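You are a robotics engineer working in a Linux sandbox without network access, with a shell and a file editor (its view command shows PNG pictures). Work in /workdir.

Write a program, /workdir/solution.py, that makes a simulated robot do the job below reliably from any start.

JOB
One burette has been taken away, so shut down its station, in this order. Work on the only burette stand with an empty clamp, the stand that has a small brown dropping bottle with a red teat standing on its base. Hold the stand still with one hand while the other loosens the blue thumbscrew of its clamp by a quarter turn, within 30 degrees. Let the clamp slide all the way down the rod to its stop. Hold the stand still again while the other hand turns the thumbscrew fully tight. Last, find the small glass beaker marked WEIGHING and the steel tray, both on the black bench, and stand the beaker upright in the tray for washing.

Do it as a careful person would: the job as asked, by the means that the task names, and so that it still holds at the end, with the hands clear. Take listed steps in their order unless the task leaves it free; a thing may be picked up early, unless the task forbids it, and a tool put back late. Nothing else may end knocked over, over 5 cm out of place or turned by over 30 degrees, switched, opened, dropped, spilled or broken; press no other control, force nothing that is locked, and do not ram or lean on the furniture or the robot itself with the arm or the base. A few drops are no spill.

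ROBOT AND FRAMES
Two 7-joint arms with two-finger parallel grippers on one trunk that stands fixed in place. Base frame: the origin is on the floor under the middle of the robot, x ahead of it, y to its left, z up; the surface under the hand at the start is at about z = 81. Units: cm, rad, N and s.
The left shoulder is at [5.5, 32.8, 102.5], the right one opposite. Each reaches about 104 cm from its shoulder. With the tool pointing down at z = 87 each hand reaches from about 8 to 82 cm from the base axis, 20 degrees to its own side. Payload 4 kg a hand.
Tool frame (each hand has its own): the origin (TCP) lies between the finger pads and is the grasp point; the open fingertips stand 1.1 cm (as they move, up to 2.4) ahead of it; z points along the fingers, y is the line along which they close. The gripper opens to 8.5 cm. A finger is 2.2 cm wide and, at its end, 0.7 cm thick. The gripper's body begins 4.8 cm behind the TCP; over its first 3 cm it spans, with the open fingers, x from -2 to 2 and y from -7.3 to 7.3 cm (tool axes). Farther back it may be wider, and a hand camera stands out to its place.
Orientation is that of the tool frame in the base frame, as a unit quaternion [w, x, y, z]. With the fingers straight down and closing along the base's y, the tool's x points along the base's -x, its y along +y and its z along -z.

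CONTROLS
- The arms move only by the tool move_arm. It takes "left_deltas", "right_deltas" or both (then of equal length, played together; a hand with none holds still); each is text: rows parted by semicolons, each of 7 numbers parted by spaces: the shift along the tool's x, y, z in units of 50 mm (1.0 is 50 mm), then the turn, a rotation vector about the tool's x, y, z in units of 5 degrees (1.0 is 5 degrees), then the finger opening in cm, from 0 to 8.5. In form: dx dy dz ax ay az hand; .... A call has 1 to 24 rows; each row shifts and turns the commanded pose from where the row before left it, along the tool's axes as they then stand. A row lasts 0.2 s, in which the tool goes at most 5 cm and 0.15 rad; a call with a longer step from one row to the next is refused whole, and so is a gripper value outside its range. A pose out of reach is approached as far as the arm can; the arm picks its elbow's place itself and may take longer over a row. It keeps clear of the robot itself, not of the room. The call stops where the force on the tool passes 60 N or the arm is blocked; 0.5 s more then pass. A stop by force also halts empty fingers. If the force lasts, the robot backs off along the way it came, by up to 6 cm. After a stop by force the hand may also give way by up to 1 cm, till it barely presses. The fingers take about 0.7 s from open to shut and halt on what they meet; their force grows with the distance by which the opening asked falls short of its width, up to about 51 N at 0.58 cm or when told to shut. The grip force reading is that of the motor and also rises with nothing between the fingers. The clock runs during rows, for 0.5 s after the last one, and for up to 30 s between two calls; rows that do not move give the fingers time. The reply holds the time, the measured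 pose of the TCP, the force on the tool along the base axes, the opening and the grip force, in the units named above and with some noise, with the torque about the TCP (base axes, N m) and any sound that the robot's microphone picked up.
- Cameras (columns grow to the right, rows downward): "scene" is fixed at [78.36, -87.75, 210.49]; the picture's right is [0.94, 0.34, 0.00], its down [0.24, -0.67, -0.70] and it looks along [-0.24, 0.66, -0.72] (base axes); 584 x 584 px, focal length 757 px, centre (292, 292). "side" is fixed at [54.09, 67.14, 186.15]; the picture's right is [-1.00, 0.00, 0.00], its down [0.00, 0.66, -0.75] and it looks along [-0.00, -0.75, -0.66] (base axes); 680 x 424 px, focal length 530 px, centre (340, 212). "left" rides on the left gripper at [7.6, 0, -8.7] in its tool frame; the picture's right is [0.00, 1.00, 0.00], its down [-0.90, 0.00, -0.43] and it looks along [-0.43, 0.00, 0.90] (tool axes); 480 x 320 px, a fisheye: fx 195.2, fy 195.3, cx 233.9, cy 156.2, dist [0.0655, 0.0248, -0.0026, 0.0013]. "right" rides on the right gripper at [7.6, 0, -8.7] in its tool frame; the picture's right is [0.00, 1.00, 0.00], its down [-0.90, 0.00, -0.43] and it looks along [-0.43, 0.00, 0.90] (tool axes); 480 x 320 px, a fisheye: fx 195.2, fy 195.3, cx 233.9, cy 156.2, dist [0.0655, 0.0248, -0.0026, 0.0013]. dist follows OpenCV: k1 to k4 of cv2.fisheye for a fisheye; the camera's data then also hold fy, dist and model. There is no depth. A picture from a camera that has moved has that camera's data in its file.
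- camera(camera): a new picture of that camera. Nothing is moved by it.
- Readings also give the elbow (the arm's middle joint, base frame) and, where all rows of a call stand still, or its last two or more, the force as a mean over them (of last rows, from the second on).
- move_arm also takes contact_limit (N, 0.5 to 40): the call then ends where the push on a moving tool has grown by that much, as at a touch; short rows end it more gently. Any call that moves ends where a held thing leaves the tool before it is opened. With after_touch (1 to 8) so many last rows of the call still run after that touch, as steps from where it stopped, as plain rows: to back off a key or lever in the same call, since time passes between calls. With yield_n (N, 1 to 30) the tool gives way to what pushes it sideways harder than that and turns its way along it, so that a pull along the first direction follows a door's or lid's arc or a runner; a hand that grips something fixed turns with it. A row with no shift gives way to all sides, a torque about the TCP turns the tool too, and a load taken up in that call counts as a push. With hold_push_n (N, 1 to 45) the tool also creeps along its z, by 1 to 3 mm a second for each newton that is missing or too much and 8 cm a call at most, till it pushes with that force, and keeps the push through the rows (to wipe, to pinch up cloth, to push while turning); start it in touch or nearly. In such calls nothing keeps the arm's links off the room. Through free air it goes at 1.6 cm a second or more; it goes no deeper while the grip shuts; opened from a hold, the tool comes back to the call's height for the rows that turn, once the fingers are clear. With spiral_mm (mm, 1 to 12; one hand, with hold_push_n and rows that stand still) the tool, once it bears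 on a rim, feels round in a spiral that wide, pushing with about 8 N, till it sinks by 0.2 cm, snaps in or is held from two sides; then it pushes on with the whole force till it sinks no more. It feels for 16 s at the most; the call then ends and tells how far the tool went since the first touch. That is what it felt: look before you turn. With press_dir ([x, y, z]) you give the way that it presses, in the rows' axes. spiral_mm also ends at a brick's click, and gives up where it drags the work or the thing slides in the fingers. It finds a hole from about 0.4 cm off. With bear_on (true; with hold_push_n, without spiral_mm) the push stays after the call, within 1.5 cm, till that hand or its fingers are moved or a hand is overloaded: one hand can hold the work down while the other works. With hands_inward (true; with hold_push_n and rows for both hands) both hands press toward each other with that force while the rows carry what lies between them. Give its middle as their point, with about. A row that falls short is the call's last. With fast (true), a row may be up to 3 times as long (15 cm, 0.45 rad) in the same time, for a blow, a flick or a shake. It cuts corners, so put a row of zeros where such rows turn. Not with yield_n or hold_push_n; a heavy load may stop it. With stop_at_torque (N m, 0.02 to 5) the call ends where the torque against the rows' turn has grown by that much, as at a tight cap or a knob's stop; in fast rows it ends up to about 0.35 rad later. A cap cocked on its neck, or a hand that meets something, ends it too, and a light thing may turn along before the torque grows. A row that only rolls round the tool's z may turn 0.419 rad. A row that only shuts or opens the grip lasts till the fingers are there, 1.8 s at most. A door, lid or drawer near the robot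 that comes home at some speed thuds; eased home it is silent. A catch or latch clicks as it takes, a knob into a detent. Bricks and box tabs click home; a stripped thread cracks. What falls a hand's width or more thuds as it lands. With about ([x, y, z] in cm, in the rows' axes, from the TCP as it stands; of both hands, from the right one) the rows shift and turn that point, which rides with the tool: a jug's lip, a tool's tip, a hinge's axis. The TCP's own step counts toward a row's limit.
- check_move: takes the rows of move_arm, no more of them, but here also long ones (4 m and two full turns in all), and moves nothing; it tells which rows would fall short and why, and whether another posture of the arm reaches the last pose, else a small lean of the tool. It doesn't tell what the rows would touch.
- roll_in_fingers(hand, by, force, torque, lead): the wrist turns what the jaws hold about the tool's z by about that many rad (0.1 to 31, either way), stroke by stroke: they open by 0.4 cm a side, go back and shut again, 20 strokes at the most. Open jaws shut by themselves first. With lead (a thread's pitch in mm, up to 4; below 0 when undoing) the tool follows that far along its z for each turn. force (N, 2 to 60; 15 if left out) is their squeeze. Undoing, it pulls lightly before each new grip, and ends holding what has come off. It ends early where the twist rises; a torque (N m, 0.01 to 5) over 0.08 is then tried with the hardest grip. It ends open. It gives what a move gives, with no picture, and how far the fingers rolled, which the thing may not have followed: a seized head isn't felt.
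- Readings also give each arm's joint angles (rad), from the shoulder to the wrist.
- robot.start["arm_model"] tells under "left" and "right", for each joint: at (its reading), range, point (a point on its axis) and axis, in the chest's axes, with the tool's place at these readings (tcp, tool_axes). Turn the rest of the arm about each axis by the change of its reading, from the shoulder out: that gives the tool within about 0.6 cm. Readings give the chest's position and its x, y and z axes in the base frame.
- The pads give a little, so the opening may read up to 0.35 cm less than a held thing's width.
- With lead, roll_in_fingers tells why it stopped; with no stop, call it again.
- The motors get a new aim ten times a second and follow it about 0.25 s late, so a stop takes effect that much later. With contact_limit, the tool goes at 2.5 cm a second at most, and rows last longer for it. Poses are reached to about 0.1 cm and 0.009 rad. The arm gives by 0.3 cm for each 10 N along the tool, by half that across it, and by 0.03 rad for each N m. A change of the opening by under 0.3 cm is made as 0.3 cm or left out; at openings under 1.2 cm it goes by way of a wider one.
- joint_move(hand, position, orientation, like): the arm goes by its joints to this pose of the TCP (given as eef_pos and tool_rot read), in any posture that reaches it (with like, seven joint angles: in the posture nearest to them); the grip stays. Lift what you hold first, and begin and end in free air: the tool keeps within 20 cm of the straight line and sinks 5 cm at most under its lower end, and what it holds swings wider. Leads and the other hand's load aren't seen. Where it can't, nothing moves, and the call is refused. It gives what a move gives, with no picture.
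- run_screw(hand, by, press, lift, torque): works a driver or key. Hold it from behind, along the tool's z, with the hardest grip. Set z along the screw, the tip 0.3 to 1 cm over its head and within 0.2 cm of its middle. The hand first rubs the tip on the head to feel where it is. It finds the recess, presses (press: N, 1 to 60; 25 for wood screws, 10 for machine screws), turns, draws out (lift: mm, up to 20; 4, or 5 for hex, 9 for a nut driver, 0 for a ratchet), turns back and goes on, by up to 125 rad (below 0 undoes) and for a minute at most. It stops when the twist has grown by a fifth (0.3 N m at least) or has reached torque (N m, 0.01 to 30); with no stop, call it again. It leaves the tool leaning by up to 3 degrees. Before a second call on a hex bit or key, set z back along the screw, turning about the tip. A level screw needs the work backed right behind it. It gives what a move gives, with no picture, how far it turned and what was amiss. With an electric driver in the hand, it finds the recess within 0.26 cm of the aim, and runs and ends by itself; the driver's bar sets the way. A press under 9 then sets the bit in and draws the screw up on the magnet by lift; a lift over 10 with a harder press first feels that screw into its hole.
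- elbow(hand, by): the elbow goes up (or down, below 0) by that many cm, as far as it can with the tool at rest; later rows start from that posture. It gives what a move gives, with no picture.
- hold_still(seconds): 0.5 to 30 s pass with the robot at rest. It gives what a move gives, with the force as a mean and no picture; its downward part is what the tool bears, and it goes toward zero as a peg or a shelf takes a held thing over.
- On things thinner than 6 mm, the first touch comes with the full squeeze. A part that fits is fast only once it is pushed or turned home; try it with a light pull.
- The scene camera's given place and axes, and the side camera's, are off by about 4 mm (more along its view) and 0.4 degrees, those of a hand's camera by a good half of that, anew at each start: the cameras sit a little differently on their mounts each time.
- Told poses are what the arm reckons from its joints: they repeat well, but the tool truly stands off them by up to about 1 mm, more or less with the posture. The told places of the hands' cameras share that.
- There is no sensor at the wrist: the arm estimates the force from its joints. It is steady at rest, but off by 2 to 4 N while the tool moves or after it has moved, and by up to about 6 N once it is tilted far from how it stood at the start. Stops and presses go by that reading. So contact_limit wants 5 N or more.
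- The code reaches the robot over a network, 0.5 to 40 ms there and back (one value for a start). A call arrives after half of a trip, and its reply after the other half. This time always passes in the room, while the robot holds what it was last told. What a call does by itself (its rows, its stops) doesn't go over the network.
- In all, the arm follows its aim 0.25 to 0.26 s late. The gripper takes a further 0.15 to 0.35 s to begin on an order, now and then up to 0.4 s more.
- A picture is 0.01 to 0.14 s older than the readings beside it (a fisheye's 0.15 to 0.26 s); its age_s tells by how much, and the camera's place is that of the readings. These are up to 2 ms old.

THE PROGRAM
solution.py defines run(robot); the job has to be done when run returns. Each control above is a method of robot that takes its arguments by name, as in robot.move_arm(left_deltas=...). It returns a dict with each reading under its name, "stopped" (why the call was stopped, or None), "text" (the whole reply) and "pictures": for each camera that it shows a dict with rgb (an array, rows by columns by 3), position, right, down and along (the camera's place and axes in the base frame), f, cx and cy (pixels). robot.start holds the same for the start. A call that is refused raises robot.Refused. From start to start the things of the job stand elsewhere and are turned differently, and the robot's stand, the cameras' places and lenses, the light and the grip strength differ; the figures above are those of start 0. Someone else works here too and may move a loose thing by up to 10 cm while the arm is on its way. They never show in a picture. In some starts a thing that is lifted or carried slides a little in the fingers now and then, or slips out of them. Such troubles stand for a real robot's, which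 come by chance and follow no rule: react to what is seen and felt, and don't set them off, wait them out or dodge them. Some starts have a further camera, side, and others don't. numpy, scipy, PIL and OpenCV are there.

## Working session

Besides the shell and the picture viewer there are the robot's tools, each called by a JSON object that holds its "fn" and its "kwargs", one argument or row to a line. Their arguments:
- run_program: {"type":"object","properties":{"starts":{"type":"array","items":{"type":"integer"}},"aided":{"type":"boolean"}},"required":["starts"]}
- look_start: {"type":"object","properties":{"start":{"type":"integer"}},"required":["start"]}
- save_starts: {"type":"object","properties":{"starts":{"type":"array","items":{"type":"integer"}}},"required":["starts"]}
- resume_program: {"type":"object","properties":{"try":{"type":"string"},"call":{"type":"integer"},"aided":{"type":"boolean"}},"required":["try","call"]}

Start 0 reads:
time: 0.0
left_eef_pos: [37.33, 33.54, 112.94]
left_tool_rot: [0.0, 0.0, 1.0, 0.0]
left_contact_force: [0.0, 0.0, 0.0]
left_moment: [0.0, 0.0, 0.0]
left_grip_width: 8.51
left_grasp_force: 0.1
left_joint angles: [-1.861, -0.257, -1.456, 1.567, -0.255, 1.604, -2.742]
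left_elbow: [8.2, 21.89, 143.01]
right_eef_pos: [37.39, -33.49, 112.93]
right_tool_rot: [0.001, -0.001, 1.0, 0.0]
right_contact_force: [0.0, 0.0, 0.0]
right_moment: [0.0, 0.0, 0.0]
right_grip_width: 8.51
right_grasp_force: 0.0
right_joint angles: [-1.915, -0.384, -1.332, 1.567, -0.375, 1.662, -2.576]
right_elbow: [10.51, -17.32, 141.29]
chest position: [0.01, -0.0, 102.48]
chest axes: [[1.0, 0.0, 0.0], [0.0, 1.0, 0.0], [0.0, 0.0, 1.0]]
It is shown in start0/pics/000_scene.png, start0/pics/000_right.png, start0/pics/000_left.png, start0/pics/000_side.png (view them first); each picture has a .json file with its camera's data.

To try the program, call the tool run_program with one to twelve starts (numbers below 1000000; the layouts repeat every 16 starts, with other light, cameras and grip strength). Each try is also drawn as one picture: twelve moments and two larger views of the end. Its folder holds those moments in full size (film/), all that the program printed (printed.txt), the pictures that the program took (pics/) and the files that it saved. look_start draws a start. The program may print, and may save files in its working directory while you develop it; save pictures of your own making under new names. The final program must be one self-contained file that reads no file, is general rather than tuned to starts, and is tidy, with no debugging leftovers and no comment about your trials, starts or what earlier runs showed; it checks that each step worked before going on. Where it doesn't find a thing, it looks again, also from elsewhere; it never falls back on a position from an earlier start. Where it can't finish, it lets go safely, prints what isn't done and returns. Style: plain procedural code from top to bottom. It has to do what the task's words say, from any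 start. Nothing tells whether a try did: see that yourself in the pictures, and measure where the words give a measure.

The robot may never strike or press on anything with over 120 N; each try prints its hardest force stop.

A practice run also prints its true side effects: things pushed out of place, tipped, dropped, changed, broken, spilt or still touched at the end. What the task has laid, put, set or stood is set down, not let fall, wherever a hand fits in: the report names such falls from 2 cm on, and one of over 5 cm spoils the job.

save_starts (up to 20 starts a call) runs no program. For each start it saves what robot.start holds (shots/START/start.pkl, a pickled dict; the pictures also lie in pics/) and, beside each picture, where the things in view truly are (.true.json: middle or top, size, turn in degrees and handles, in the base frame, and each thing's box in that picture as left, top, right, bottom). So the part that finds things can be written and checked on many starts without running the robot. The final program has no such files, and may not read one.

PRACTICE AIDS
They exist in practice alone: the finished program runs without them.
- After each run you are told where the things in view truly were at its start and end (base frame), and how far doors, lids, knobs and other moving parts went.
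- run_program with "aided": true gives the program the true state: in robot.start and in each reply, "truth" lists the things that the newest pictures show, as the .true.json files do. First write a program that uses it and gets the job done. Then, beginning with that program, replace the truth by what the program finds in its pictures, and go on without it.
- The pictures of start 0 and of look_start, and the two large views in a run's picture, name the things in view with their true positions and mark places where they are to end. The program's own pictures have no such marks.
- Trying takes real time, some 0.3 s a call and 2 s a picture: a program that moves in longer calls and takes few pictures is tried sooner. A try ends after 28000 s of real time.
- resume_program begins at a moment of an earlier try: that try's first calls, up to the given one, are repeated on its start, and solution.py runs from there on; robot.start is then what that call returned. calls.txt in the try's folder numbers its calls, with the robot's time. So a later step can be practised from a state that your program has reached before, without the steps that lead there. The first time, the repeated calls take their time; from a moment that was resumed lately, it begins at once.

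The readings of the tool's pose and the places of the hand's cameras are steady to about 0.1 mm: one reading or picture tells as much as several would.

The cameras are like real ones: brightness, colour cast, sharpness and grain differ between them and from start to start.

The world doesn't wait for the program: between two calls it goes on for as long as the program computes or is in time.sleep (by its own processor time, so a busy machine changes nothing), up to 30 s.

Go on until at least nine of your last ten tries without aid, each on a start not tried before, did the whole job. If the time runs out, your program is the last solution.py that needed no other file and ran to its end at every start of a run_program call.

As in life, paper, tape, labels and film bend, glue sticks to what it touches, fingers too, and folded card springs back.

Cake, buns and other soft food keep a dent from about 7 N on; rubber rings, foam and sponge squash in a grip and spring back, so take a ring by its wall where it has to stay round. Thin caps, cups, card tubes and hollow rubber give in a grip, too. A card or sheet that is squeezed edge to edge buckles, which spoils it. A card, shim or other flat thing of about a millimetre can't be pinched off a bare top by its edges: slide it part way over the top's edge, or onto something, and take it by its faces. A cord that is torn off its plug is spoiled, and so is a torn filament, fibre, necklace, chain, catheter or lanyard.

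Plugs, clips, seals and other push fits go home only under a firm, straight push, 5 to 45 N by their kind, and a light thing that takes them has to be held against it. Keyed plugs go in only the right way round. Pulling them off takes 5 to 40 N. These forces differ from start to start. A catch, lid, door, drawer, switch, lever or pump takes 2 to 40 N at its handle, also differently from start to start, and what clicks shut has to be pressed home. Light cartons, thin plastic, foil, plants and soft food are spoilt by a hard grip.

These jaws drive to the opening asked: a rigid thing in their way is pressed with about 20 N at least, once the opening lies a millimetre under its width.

```bash
cd /workdir; ls -laR . | head -50; cat start0/pics/*.json; nproc; free -g; python3 -V; python3 -c "import cv2, scipy, numpy; print(cv2.__version__, scipy.__version__, numpy.__version__)"; pip list 2>/dev/null
```

```text
.:
total 16
drwxr-xr-x  4 agent agent 4096 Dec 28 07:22 .
drwxr-xr-x 22 root  root  4096 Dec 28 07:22 ..
drwxr-xr-x  2 agent agent 4096 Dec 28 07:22 pics
drwxr-xr-x  3 agent agent 4096 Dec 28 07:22 start0

./pics:
total 8
drwxr-xr-x 2 agent agent 4096 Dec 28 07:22 .
drwxr-xr-x 4 agent agent 4096 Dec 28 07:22 ..

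./start0:
total 12
drwxr-xr-x 3 agent agent 4096 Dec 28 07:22 .
drwxr-xr-x 4 agent agent 4096 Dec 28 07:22 ..
drwxr-xr-x 2 agent agent 4096 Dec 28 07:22 pics

./start0/pics:
total 1444
drwxr-xr-x 2 agent agent   4096 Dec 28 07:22 .
drwxr-xr-x 3 agent agent   4096 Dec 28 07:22 ..
-rw-r--r-- 1 agent agent    271 Jan  1  1970 000_left.json
-rw-r--r-- 1 agent agent 203903 Jan  1  1970 000_left.png
-rw-r--r-- 1 agent agent    269 Jan  1  1970 000_right.json
-rw-r--r-- 1 agent agent 210021 Jan  1  1970 000_right.png
-rw-r--r-- 1 agent agent    194 Jan  1  1970 000_scene.json
-rw-r--r-- 1 agent agent 502834 Jan  1  1970 000_scene.png
-rw-r--r-- 1 agent agent    193 Jan  1  1970 000_side.json
-rw-r--r-- 1 agent agent 531113 Jan  1  1970 000_side.png
{"position": [29.74, 33.54, 121.71], "right": [-0.0007, 1.0, -0.0005], "down": [0.9031, 0.0008, 0.4295], "along": [0.4295, -0.0002, -0.9031], "f": 195.2, "cx": 233.9, "cy": 156.2, "fy": 195.3, "dist": [0.0655, 0.0248, -0.0026, 0.0013], "model": "fisheye", "age_s": 0.213}{"position": [29.72, -33.52, 121.62], "right": [-0.0016, 1.0, -0.0005], "down": [0.902, 0.0016, 0.4318], "along": [0.4318, 0.0003, -0.902], "f": 195.2, "cx": 233.9, "cy": 156.2, "fy": 195.3, "dist": [0.0655, 0.0248, -0.0026, 0.0013], "model": "fisheye", "age_s": 0.212}{"position": [78.36, -87.75, 210.49], "right": [0.94, 0.3412, 0.0], "down": [0.2442, -0.6727, -0.6985], "along": [-0.2383, 0.6565, -0.7157], "f": 757.3, "cx": 292.0, "cy": 292.0, "age_s": 0.027}{"position": [54.09, 67.14, 186.15], "right": [-1.0, 0.0001, 0.0], "down": [0.0001, 0.6565, -0.7544], "along": [-0.0001, -0.7544, -0.6565], "f": 530.0, "cx": 340.0, "cy": 212.0, "age_s": 0.031}2
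               total        used        free      shared  buff/cache   available
Mem:               3           0           3           0           0           3
Swap:              0           0           0
Python 3.13.15
4.12.0 1.16.1 2.3.5
```

View /workdir/start0/pics/000_scene.png

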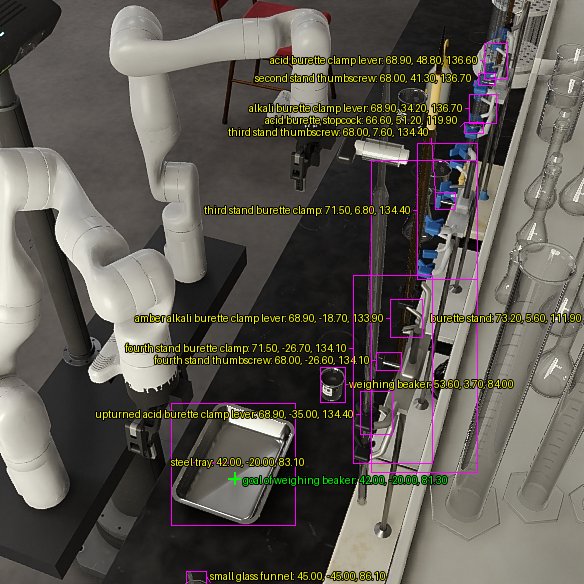

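View /workdir/start0/pics/000_right.png

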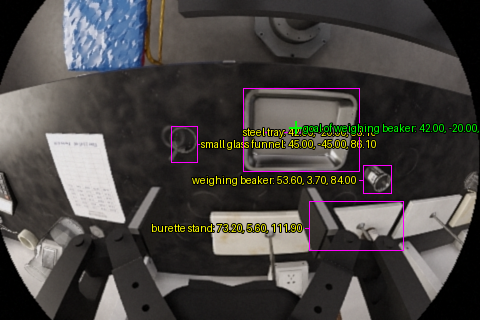

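View /workdir/start0/pics/000_left.png

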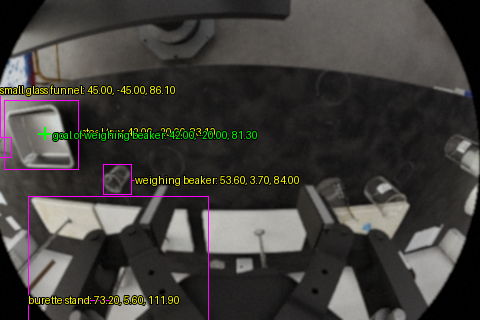

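View /workdir/start0/pics/000_side.png

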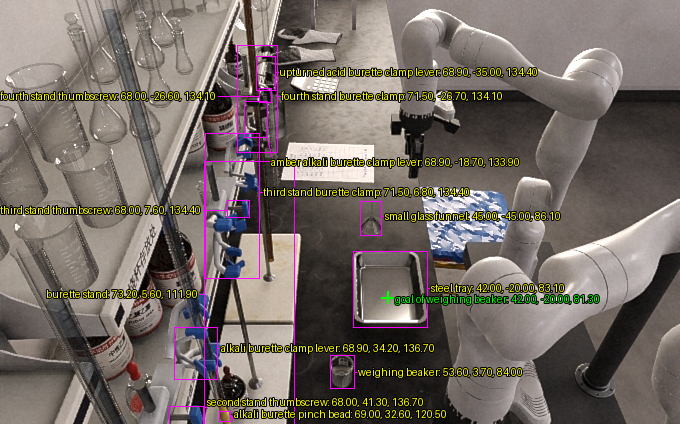

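{"fn": "save_starts", "kwargs": {
  "starts": [0,1,2,3,4,5,6,7,8,9,10,11,12,13,14,15]
}}

```text
shots/0: start.pkl, pics/000_scene.true.json, pics/000_right.true.json, pics/000_left.true.json, pics/000_side.true.json
shots/1: start.pkl, pics/000_scene.true.json, pics/000_right.true.json, pics/000_left.true.json, pics/000_side.true.json
shots/2: start.pkl, pics/000_scene.true.json, pics/000_right.true.json, pics/000_left.true.json, pics/000_side.true.json
shots/3: start.pkl, pics/000_scene.true.json, pics/000_right.true.json, pics/000_left.true.json, pics/000_side.true.json
shots/4: start.pkl, pics/000_scene.true.json, pics/000_right.true.json, pics/000_left.true.json, pics/000_side.true.json
shots/5: start.pkl, pics/000_scene.true.json, pics/000_right.true.json, pics/000_left.true.json, pics/000_side.true.json
shots/6: start.pkl, pics/000_scene.true.json, pics/000_right.true.json, pics/000_left.true.json, pics/000_side.true.json
shots/7: start.pkl, pics/000_scene.true.json, pics/000_right.true.json, pics/000_left.true.json, pics/000_side.true.json
shots/8: start.pkl, pics/000_scene.true.json, pics/000_right.true.json, pics/000_left.true.json, pics/000_side.true.json
shots/9: start.pkl, pics/000_scene.true.json, pics/000_right.true.json, pics/000_left.true.json, pics/000_side.true.json
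shots/10: start.pkl, pics/000_scene.true.json, pics/000_right.true.json, pics/000_left.true.json, pics/000_side.true.json
shots/11: start.pkl, pics/000_scene.true.json, pics/000_right.true.json, pics/000_left.true.json, pics/000_side.true.json
shots/12: start.pkl, pics/000_scene.true.json, pics/000_right.true.json, pics/000_left.true.json, pics/000_side.true.json
shots/13: start.pkl, pics/000_scene.true.json, pics/000_right.true.json, pics/000_left.true.json, pics/000_side.true.json
shots/14: start.pkl, pics/000_scene.true.json, pics/000_right.true.json, pics/000_left.true.json, pics/000_side.true.json
shots/15: start.pkl, pics/000_scene.true.json, pics/000_right.true.json, pics/000_left.true.json, pics/000_side.true.json
```

```bash
cd /workdir; ls -R shots/0; for c in scene side left right; do echo $c; cat shots/0/pics/000_$c.true.json; echo; done; python3 -c "
import pickle
s=pickle.load(open('shots/0/start.pkl','rb'))
for k,v in s.items():
    if k=='pictures':
        for c,p in v.items(): print(c,{a:(b if a!='rgb' else b.shape) for a,b in p.items()})
    else: print(k,repr(v))
"
```

```text
shots/0:
pics
start.pkl

shots/0/pics:
000_left.json
000_left.png
000_left.true.json
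000_right.json
000_right.png
000_right.true.json
000_scene.json
000_scene.png
000_scene.true.json
000_side.json
000_side.png
000_side.true.json
scene
{"time_s": 0.0, "things": [{"name": "burette stand", "centre": [73.2, 5.6, 111.9], "size": [29.5, 16.5, 61.8], "yaw": -90.0, "tilt": 0, "foot_top_z": [81.0, 142.8], "box": [371, 160, 477, 472]}, {"name": "third stand thumbscrew", "centre": [68.0, 7.6, 134.4], "handles": [[68.0, 7.6, 134.4]], "moves": "turns", "axis": [-1.0, 0.0, 0.0], "pivot": [72.0, 7.6, 134.4], "now": 0.0, "shut_open": [0.0, 180.0], "box": [435, 192, 455, 209]}, {"name": "third stand burette clamp", "centre": [71.5, 6.8, 134.4], "handles": [[72.0, 7.6, 135.6]], "moves": "slides", "axis": [0.0, -0.03, -1.0], "now": -0.0, "shut_open": [0.0, 43.0], "box": [417, 143, 477, 279]}, {"name": "weighing beaker", "centre": [53.6, 3.7, 84.0], "size": [5.0, 5.0, 5.9], "yaw": -66.0, "tilt": 0, "foot_top_z": [81.0, 86.9], "box": [320, 367, 345, 402]}, {"name": "steel tray", "top": [42.0, -20.0, 81.3], "size": [17.0, 11.0], "yaw": -90.0}, {"name": "alkali burette pinch bead", "centre": [69.0, 32.6, 120.5], "handles": [[68.4, 32.6, 120.5]], "moves": "slides", "axis": [1.0, 0.01, 0.0], "now": -0.0, "shut_open": [0.0, 0.2]}, {"name": "small glass funnel", "centre": [45.0, -45.0, 86.1], "size": [6.0, 5.7, 10.1], "yaw": -90.0, "tilt": 0, "foot_top_z": [81.0, 91.1], "box": [186, 571, 206, 584]}, {"name": "steel tray", "centre": [42.0, -20.0, 83.1], "size": [22.0, 16.0, 4.2], "yaw": -90.0, "tilt": 0, "foot_top_z": [81.0, 85.2], "box": [171, 403, 295, 525]}, {"name": "acid burette stopcock", "centre": [66.6, 51.2, 119.9], "handles": [[66.4, 51.2, 119.9]], "moves": "turns", "axis": [-1.0, 0.01, 0.0], "pivot": [69.0, 51.2, 119.9], "now": 0.0, "shut_open": [0.0, 90.0], "box": [464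, 122, 483, 133]}, {"name": "fourth stand thumbscrew", "centre": [68.0, -26.6, 134.1], "handles": [[68.0, -26.6, 134.1]], "moves": "turns", "axis": [-1.0, 0.0, 0.0], "pivot": [72.0, -26.6, 134.1], "now": -0.0, "shut_open": [0.0, 180.0], "box": [376, 352, 401, 370]}, {"name": "upturned acid burette clamp lever", "centre": [68.9, -35.0, 134.4], "handles": [[68.4, -33.2, 134.7]], "moves": "turns", "axis": [0.0, 0.17, -0.99], "pivot": [71.4, -34.9, 134.4], "now": -0.5, "shut_open": [0.0, 35.0], "box": [360, 391, 392, 434]}, {"name": "alkali burette clamp lever", "centre": [68.9, 34.2, 136.7], "handles": [[68.4, 36.0, 136.7]], "moves": "turns", "axis": [0.0, 0.0, -1.0], "pivot": [71.4, 34.2, 136.7], "now": -0.5, "shut_open": [0.0, 35.0], "box": [469, 94, 496, 123]}, {"name": "second stand thumbscrew", "centre": [68.0, 41.3, 136.7], "handles": [[68.0, 41.3, 136.7]], "moves": "turns", "axis": [-1.0, 0.0, 0.0], "pivot": [72.0, 41.3, 136.7], "now": 0.0, "shut_open": [0.0, 180.0], "box": [478, 73, 495, 85]}, {"name": "amber alkali burette clamp lever", "centre": [68.9, -18.7, 133.9], "handles": [[68.4, -20.5, 133.7]], "moves": "turns", "axis": [0.0, -0.13, 0.99], "pivot": [71.4, -18.7, 133.9], "now": -0.5, "shut_open": [0.0, 35.0], "box": [390, 299, 422, 337]}, {"name": "fourth stand burette clamp", "centre": [71.5, -26.7, 134.1], "handles": [[72.0, -26.6, 135.3]], "moves": "slides", "axis": [0.0, 0.06, -1.0], "now": 0.0, "shut_open": [0.0, 42.0], "box": [353, 275, 432, 463]}, {"name": "acid burette clamp lever", "centre": [68.9, 48.8, 136.6], "handles": [[68.4, 47.0, 136.5]], "moves": "turns", "axis": [0.0, -0.05, 1.0], "pivot": [71.4, 48.7, 136.6], "now": -0.6, "shut_open": [0.0, 35.0], "box": [484, 43, 507, 79]}]}
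side
{"time_s": 0.0, "things": [{"name": "burette stand", "centre": [73.2, 5.6, 111.9], "size": [29.5, 16.5, 61.8], "yaw": -90.0, "tilt": 0, "foot_top_z": [81.0, 142.8], "box": [204, 161, 294, 424]}, {"name": "third stand thumbscrew", "centre": [68.0, 7.6, 134.4], "handles": [[68.0, 7.6, 134.4]], "moves": "turns", "axis": [-1.0, 0.0, 0.0], "pivot": [72.0, 7.6, 134.4], "now": 0.0, "shut_open": [0.0, 180.0], "box": [227, 200, 249, 217]}, {"name": "third stand burette clamp", "centre": [71.5, 6.8, 134.4], "handles": [[72.0, 7.6, 135.6]], "moves": "slides", "axis": [0.0, -0.03, -1.0], "now": -0.0, "shut_open": [0.0, 43.0], "box": [205, 133, 259, 278]}, {"name": "weighing beaker", "centre": [53.6, 3.7, 84.0], "size": [5.0, 5.0, 5.9], "yaw": -66.0, "tilt": 0, "foot_top_z": [81.0, 86.9], "box": [330, 355, 354, 388]}, {"name": "steel tray", "top": [42.0, -20.0, 81.3], "size": [17.0, 11.0], "yaw": -90.0}, {"name": "alkali burette pinch bead", "centre": [69.0, 32.6, 120.5], "handles": [[68.4, 32.6, 120.5]], "moves": "slides", "axis": [1.0, 0.01, 0.0], "now": -0.0, "shut_open": [0.0, 0.2], "box": [219, 411, 230, 421]}, {"name": "small glass funnel", "centre": [45.0, -45.0, 86.1], "size": [6.0, 5.7, 10.1], "yaw": -90.0, "tilt": 0, "foot_top_z": [81.0, 91.1], "box": [360, 201, 381, 235]}, {"name": "steel tray", "centre": [42.0, -20.0, 83.1], "size": [22.0, 16.0, 4.2], "yaw": -90.0, "tilt": 0, "foot_top_z": [81.0, 85.2], "box": [353, 251, 427, 327]}, {"name": "acid burette stopcock", "centre": [66.6, 51.2, 119.9], "handles": [[66.4, 51.2, 119.9]], "moves": "turns", "axis": [-1.0, 0.01, 0.0], "pivot": [69.0, 51.2, 119.9], "now": 0.0, "shut_open": [0.0, 90.0]}, {"name": "fourth stand thumbscrew", "centre": [68.0, -26.6, 134.1], "handles": [[68.0, -26.6, 134.1]], "moves": "turns", "axis":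 [-1.0, 0.0, 0.0], "pivot": [72.0, -26.6, 134.1], "now": -0.0, "shut_open": [0.0, 180.0], "box": [259, 88, 271, 102]}, {"name": "upturned acid burette clamp lever", "centre": [68.9, -35.0, 134.4], "handles": [[68.4, -33.2, 134.7]], "moves": "turns", "axis": [0.0, 0.17, -0.99], "pivot": [71.4, -34.9, 134.4], "now": -0.5, "shut_open": [0.0, 35.0], "box": [256, 56, 275, 90]}, {"name": "alkali burette clamp lever", "centre": [68.9, 34.2, 136.7], "handles": [[68.4, 36.0, 136.7]], "moves": "turns", "axis": [0.0, 0.0, -1.0], "pivot": [71.4, 34.2, 136.7], "now": -0.5, "shut_open": [0.0, 35.0], "box": [174, 327, 217, 379]}, {"name": "second stand thumbscrew", "centre": [68.0, 41.3, 136.7], "handles": [[68.0, 41.3, 136.7]], "moves": "turns", "axis": [-1.0, 0.0, 0.0], "pivot": [72.0, 41.3, 136.7], "now": 0.0, "shut_open": [0.0, 180.0], "box": [169, 406, 203, 424]}, {"name": "amber alkali burette clamp lever", "centre": [68.9, -18.7, 133.9], "handles": [[68.4, -20.5, 133.7]], "moves": "turns", "axis": [0.0, -0.13, 0.99], "pivot": [71.4, -18.7, 133.9], "now": -0.5, "shut_open": [0.0, 35.0], "box": [244, 101, 267, 137]}, {"name": "fourth stand burette clamp", "centre": [71.5, -26.7, 134.1], "handles": [[72.0, -26.6, 135.3]], "moves": "slides", "axis": [0.0, 0.06, -1.0], "now": 0.0, "shut_open": [0.0, 42.0], "box": [237, 45, 277, 152]}, {"name": "acid burette clamp lever", "centre": [68.9, 48.8, 136.6], "handles": [[68.4, 47.0, 136.5]], "moves": "turns", "axis": [0.0, -0.05, 1.0], "pivot": [71.4, 48.7, 136.6], "now": -0.6, "shut_open": [0.0, 35.0]}]}
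left
{"time_s": 0.0, "things": [{"name": "burette stand", "centre": [73.2, 5.6, 111.9], "size": [29.5, 16.5, 61.8], "yaw": -90.0, "tilt": 0, "foot_top_z": [81.0, 142.8], "box": [28, 196, 208, 404]}, {"name": "third stand thumbscrew", "centre": [68.0, 7.6, 134.4], "handles": [[68.0, 7.6, 134.4]], "moves": "turns", "axis": [-1.0, 0.0, 0.0], "pivot": [72.0, 7.6, 134.4], "now": 0.0, "shut_open": [0.0, 180.0]}, {"name": "third stand burette clamp", "centre": [71.5, 6.8, 134.4], "handles": [[72.0, 7.6, 135.6]], "moves": "slides", "axis": [0.0, -0.03, -1.0], "now": -0.0, "shut_open": [0.0, 43.0]}, {"name": "weighing beaker", "centre": [53.6, 3.7, 84.0], "size": [5.0, 5.0, 5.9], "yaw": -66.0, "tilt": 0, "foot_top_z": [81.0, 86.9], "box": [103, 164, 131, 194]}, {"name": "steel tray", "top": [42.0, -20.0, 81.3], "size": [17.0, 11.0], "yaw": -90.0}, {"name": "alkali burette pinch bead", "centre": [69.0, 32.6, 120.5], "handles": [[68.4, 32.6, 120.5]], "moves": "slides", "axis": [1.0, 0.01, 0.0], "now": -0.0, "shut_open": [0.0, 0.2]}, {"name": "small glass funnel", "centre": [45.0, -45.0, 86.1], "size": [6.0, 5.7, 10.1], "yaw": -90.0, "tilt": 0, "foot_top_z": [81.0, 91.1], "box": [-15, 137, 11, 157]}, {"name": "steel tray", "centre": [42.0, -20.0, 83.1], "size": [22.0, 16.0, 4.2], "yaw": -90.0, "tilt": 0, "foot_top_z": [81.0, 85.2], "box": [4, 100, 78, 169]}, {"name": "acid burette stopcock", "centre": [66.6, 51.2, 119.9], "handles": [[66.4, 51.2, 119.9]], "moves": "turns", "axis": [-1.0, 0.01, 0.0], "pivot": [69.0, 51.2, 119.9], "now": 0.0, "shut_open": [0.0, 90.0]}, {"name": "fourth stand thumbscrew", "centre": [68.0, -26.6, 134.1], "handles": [[68.0, -26.6, 134.1]], "moves": "turns", "axis": [-1.0, 0.0, 0.0], "pivot": [72.0, -26.6, 134.1], "now": -0.0, "shut_open": [0.0, 180.0]},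 {"name": "upturned acid burette clamp lever", "centre": [68.9, -35.0, 134.4], "handles": [[68.4, -33.2, 134.7]], "moves": "turns", "axis": [0.0, 0.17, -0.99], "pivot": [71.4, -34.9, 134.4], "now": -0.5, "shut_open": [0.0, 35.0]}, {"name": "alkali burette clamp lever", "centre": [68.9, 34.2, 136.7], "handles": [[68.4, 36.0, 136.7]], "moves": "turns", "axis": [0.0, 0.0, -1.0], "pivot": [71.4, 34.2, 136.7], "now": -0.5, "shut_open": [0.0, 35.0]}, {"name": "second stand thumbscrew", "centre": [68.0, 41.3, 136.7], "handles": [[68.0, 41.3, 136.7]], "moves": "turns", "axis": [-1.0, 0.0, 0.0], "pivot": [72.0, 41.3, 136.7], "now": 0.0, "shut_open": [0.0, 180.0]}, {"name": "amber alkali burette clamp lever", "centre": [68.9, -18.7, 133.9], "handles": [[68.4, -20.5, 133.7]], "moves": "turns", "axis": [0.0, -0.13, 0.99], "pivot": [71.4, -18.7, 133.9], "now": -0.5, "shut_open": [0.0, 35.0]}, {"name": "fourth stand burette clamp", "centre": [71.5, -26.7, 134.1], "handles": [[72.0, -26.6, 135.3]], "moves": "slides", "axis": [0.0, 0.06, -1.0], "now": 0.0, "shut_open": [0.0, 42.0]}, {"name": "acid burette clamp lever", "centre": [68.9, 48.8, 136.6], "handles": [[68.4, 47.0, 136.5]], "moves": "turns", "axis": [0.0, -0.05, 1.0], "pivot": [71.4, 48.7, 136.6], "now": -0.6, "shut_open": [0.0, 35.0]}]}
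right
{"time_s": 0.0, "things": [{"name": "burette stand", "centre": [73.2, 5.6, 111.9], "size": [29.5, 16.5, 61.8], "yaw": -90.0, "tilt": 0, "foot_top_z": [81.0, 142.8], "box": [309, 201, 403, 250]}, {"name": "third stand thumbscrew", "centre": [68.0, 7.6, 134.4], "handles": [[68.0, 7.6, 134.4]], "moves": "turns", "axis": [-1.0, 0.0, 0.0], "pivot": [72.0, 7.6, 134.4], "now": 0.0, "shut_open": [0.0, 180.0]}, {"name": "third stand burette clamp", "centre": [71.5, 6.8, 134.4], "handles": [[72.0, 7.6, 135.6]], "moves": "slides", "axis": [0.0, -0.03, -1.0], "now": -0.0, "shut_open": [0.0, 43.0]}, {"name": "weighing beaker", "centre": [53.6, 3.7, 84.0], "size": [5.0, 5.0, 5.9], "yaw": -66.0, "tilt": 0, "foot_top_z": [81.0, 86.9], "box": [363, 165, 391, 193]}, {"name": "steel tray", "top": [42.0, -20.0, 81.3], "size": [17.0, 11.0], "yaw": -90.0}, {"name": "alkali burette pinch bead", "centre": [69.0, 32.6, 120.5], "handles": [[68.4, 32.6, 120.5]], "moves": "slides", "axis": [1.0, 0.01, 0.0], "now": -0.0, "shut_open": [0.0, 0.2]}, {"name": "small glass funnel", "centre": [45.0, -45.0, 86.1], "size": [6.0, 5.7, 10.1], "yaw": -90.0, "tilt": 0, "foot_top_z": [81.0, 91.1], "box": [171, 126, 197, 162]}, {"name": "steel tray", "centre": [42.0, -20.0, 83.1], "size": [22.0, 16.0, 4.2], "yaw": -90.0, "tilt": 0, "foot_top_z": [81.0, 85.2], "box": [243, 88, 359, 171]}, {"name": "acid burette stopcock", "centre": [66.6, 51.2, 119.9], "handles": [[66.4, 51.2, 119.9]], "moves": "turns", "axis": [-1.0, 0.01, 0.0], "pivot": [69.0, 51.2, 119.9], "now": 0.0, "shut_open": [0.0, 90.0]}, {"name": "fourth stand thumbscrew", "centre": [68.0, -26.6, 134.1], "handles": [[68.0, -26.6, 134.1]], "moves": "turns", "axis": [-1.0, 0.0, 0.0], "pivot": [72.0, -26.6, 134.1], "now": -0.0, "shut_open": [0.0, 180.0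]}, {"name": "upturned acid burette clamp lever", "centre": [68.9, -35.0, 134.4], "handles": [[68.4, -33.2, 134.7]], "moves": "turns", "axis": [0.0, 0.17, -0.99], "pivot": [71.4, -34.9, 134.4], "now": -0.5, "shut_open": [0.0, 35.0]}, {"name": "alkali burette clamp lever", "centre": [68.9, 34.2, 136.7], "handles": [[68.4, 36.0, 136.7]], "moves": "turns", "axis": [0.0, 0.0, -1.0], "pivot": [71.4, 34.2, 136.7], "now": -0.5, "shut_open": [0.0, 35.0]}, {"name": "second stand thumbscrew", "centre": [68.0, 41.3, 136.7], "handles": [[68.0, 41.3, 136.7]], "moves": "turns", "axis": [-1.0, 0.0, 0.0], "pivot": [72.0, 41.3, 136.7], "now": 0.0, "shut_open": [0.0, 180.0]}, {"name": "amber alkali burette clamp lever", "centre": [68.9, -18.7, 133.9], "handles": [[68.4, -20.5, 133.7]], "moves": "turns", "axis": [0.0, -0.13, 0.99], "pivot": [71.4, -18.7, 133.9], "now": -0.5, "shut_open": [0.0, 35.0]}, {"name": "fourth stand burette clamp", "centre": [71.5, -26.7, 134.1], "handles": [[72.0, -26.6, 135.3]], "moves": "slides", "axis": [0.0, 0.06, -1.0], "now": 0.0, "shut_open": [0.0, 42.0]}, {"name": "acid burette clamp lever", "centre": [68.9, 48.8, 136.6], "handles": [[68.4, 47.0, 136.5]], "moves": "turns", "axis": [0.0, -0.05, 1.0], "pivot": [71.4, 48.7, 136.6], "now": -0.6, "shut_open": [0.0, 35.0]}]}
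stopped None
text 'time: 0.0\nleft_eef_pos: [37.33, 33.54, 112.94]\nleft_tool_rot: [0.0, 0.0, 1.0, 0.0]\nleft_contact_force: [0.0, 0.0, 0.0]\nleft_moment: [0.0, 0.0, 0.0]\nleft_grip_width: 8.51\nleft_grasp_force: 0.1\nleft_joint angles: [-1.861, -0.257, -1.456, 1.567, -0.255, 1.604, -2.742]\nleft_elbow: [8.2, 21.89, 143.01]\nright_eef_pos: [37.39, -33.49, 112.93]\nright_tool_rot: [0.001, -0.001, 1.0, 0.0]\nright_contact_force: [0.0, 0.0, 0.0]\nright_moment: [0.0, 0.0, 0.0]\nright_grip_width: 8.51\nright_grasp_force: 0.0\nright_joint angles: [-1.915, -0.384, -1.332, 1.567, -0.375, 1.662, -2.576]\nright_elbow: [10.51, -17.32, 141.29]\nchest position: [0.01, -0.0, 102.48]\nchest axes: [[1.0, 0.0, 0.0], [0.0, 1.0, 0.0], [0.0, 0.0, 1.0]]'
time 0.0
left_eef_pos [37.33, 33.54, 112.94]
left_tool_rot [0.0, 0.0, 1.0, 0.0]
left_contact_force [0.0, 0.0, 0.0]
left_moment [0.0, 0.0, 0.0]
left_grip_width 8.51
left_grasp_force 0.1
left_joint angles [-1.861, -0.257, -1.456, 1.567, -0.255, 1.604, -2.742]
left_elbow [8.2, 21.89, 143.01]
right_eef_pos [37.39, -33.49, 112.93]
right_tool_rot [0.001, -0.001, 1.0, 0.0]
right_contact_force [0.0, 0.0, 0.0]
right_moment [0.0, 0.0, 0.0]
right_grip_width 8.51
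right_grasp_force 0.0
right_joint angles [-1.915, -0.384, -1.332, 1.567, -0.375, 1.662, -2.576]
right_elbow [10.51, -17.32, 141.29]
chest position [0.01, -0.0, 102.48]
chest axes [[1.0, 0.0, 0.0], [0.0, 1.0, 0.0], [0.0, 0.0, 1.0]]
scene {'position': array([ 78.36, -87.75, 210.49]), 'right': array([0.94  , 0.3412, 0.    ]), 'down': array([ 0.2442, -0.6727, -0.6985]), 'along': array([-0.2383,  0.6565, -0.7157]), 'f': 757.3, 'cx': 292.0, 'cy': 292.0, 'age_s': 0.027, 'rgb': (584, 584, 3)}
right {'position': array([ 29.72, -33.52, 121.62]), 'right': array([-1.6e-03,  1.0e+00, -5.0e-04]), 'down': array([0.902 , 0.0016, 0.4318]), 'along': array([ 4.318e-01,  3.000e-04, -9.020e-01]), 'f': 195.2, 'cx': 233.9, 'cy': 156.2, 'fy': 195.3, 'dist': array([ 0.0655,  0.0248, -0.0026,  0.0013]), 'model': 'fisheye', 'age_s': 0.212, 'rgb': (320, 480, 3)}
left {'position': array([ 29.74,  33.54, 121.71]), 'right': array([-7.e-04,  1.e+00, -5.e-04]), 'down': array([9.031e-01, 8.000e-04, 4.295e-01]), 'along': array([ 4.295e-01, -2.000e-04, -9.031e-01]), 'f': 195.2, 'cx': 233.9, 'cy': 156.2, 'fy': 195.3, 'dist': array([ 0.0655,  0.0248, -0.0026,  0.0013]), 'model': 'fisheye', 'age_s': 0.213, 'rgb': (320, 480, 3)}
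side {'position': array([ 54.09,  67.14, 186.15]), 'right': array([-1.e+00,  1.e-04,  0.e+00]), 'down': array([ 1.000e-04,  6.565e-01, -7.544e-01]), 'along': array([-1.000e-04, -7.544e-01, -6.565e-01]), 'f': 530.0, 'cx': 340.0, 'cy': 212.0, 'age_s': 0.031, 'rgb': (424, 680, 3)}
arm_model {'left': {'at': [-1.86017, -0.25569, -1.45526, 1.56696, -0.25412, 1.60448, -2.74139], 'range': [[-3.05433, 3.05433], [-2.19911, 2.19911], [-3.05433, 3.05433], [0.03491, 2.53073], [-3.05433, 3.05433], [-2.04204, 2.04204], [-3.05433, 3.05433]], 'point': [[6.0, 33.0, -12.84], [5.49, 32.85, 0.0], [6.39, 27.57, 20.35], [8.16, 21.9, 40.55], [27.59, 29.45, 41.07], [37.34, 33.56, 41.42], [37.34, 33.53, 24.67]], 'axis': [[0.0, 0.0, -1.0], [-0.9584, -0.2854, 0.0], [0.0722, -0.2424, 0.9675], [-0.3847, 0.8882, 0.2512], [0.9205, 0.3894, 0.0328], [-0.3896, 0.921, -0.0001], [-0.0007, -0.0004, -1.0]], 'slides': [False, False, False, False, False, False, False], 'tcp': [37.33, 33.53, 10.47], 'tool_axes': [[-1.0, 0.0001, 0.0007], [0.0001, 1.0, -0.0004], [-0.0007, -0.0004, -1.0]]}, 'right': {'at': [-1.91463, -0.3845, -1.33169, 1.56818, -0.37559, 1.66086, -2.57541], 'range': [[-3.05433, 3.05433], [-2.19911, 2.19911], [-3.05433, 3.05433], [0.03491, 2.53073], [-3.05433, 3.05433], [-2.04204, 2.04204], [-3.05433, 3.05433]], 'point': [[6.0, -33.0, -12.84], [5.49, -32.82, 0.0], [7.55, -25.18, 19.5], [10.55, -17.26, 38.77], [28.41, -27.88, 40.44], [37.33, -33.52, 41.41], [37.37, -33.5, 24.67]], 'axis': [[0.0, 0.0, 1.0], [0.9415, -0.337, 0.0], [-0.1264, -0.3531, -0.927], [0.5266, 0.7681, -0.3644], [-0.841, 0.5332, -0.0914], [0.5354, 0.8446, 0.0009], [-0.0016, 0.0, 1.0]], 'slides': [False, False, False, False, False, False, False], 'tcp': [37.39, -33.5, 10.46], 'tool_axes': [[-1.0, -0.0011, -0.0016], [-0.0011, 1.0,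 0.0], [0.0016, 0.0, -1.0]]}}
```

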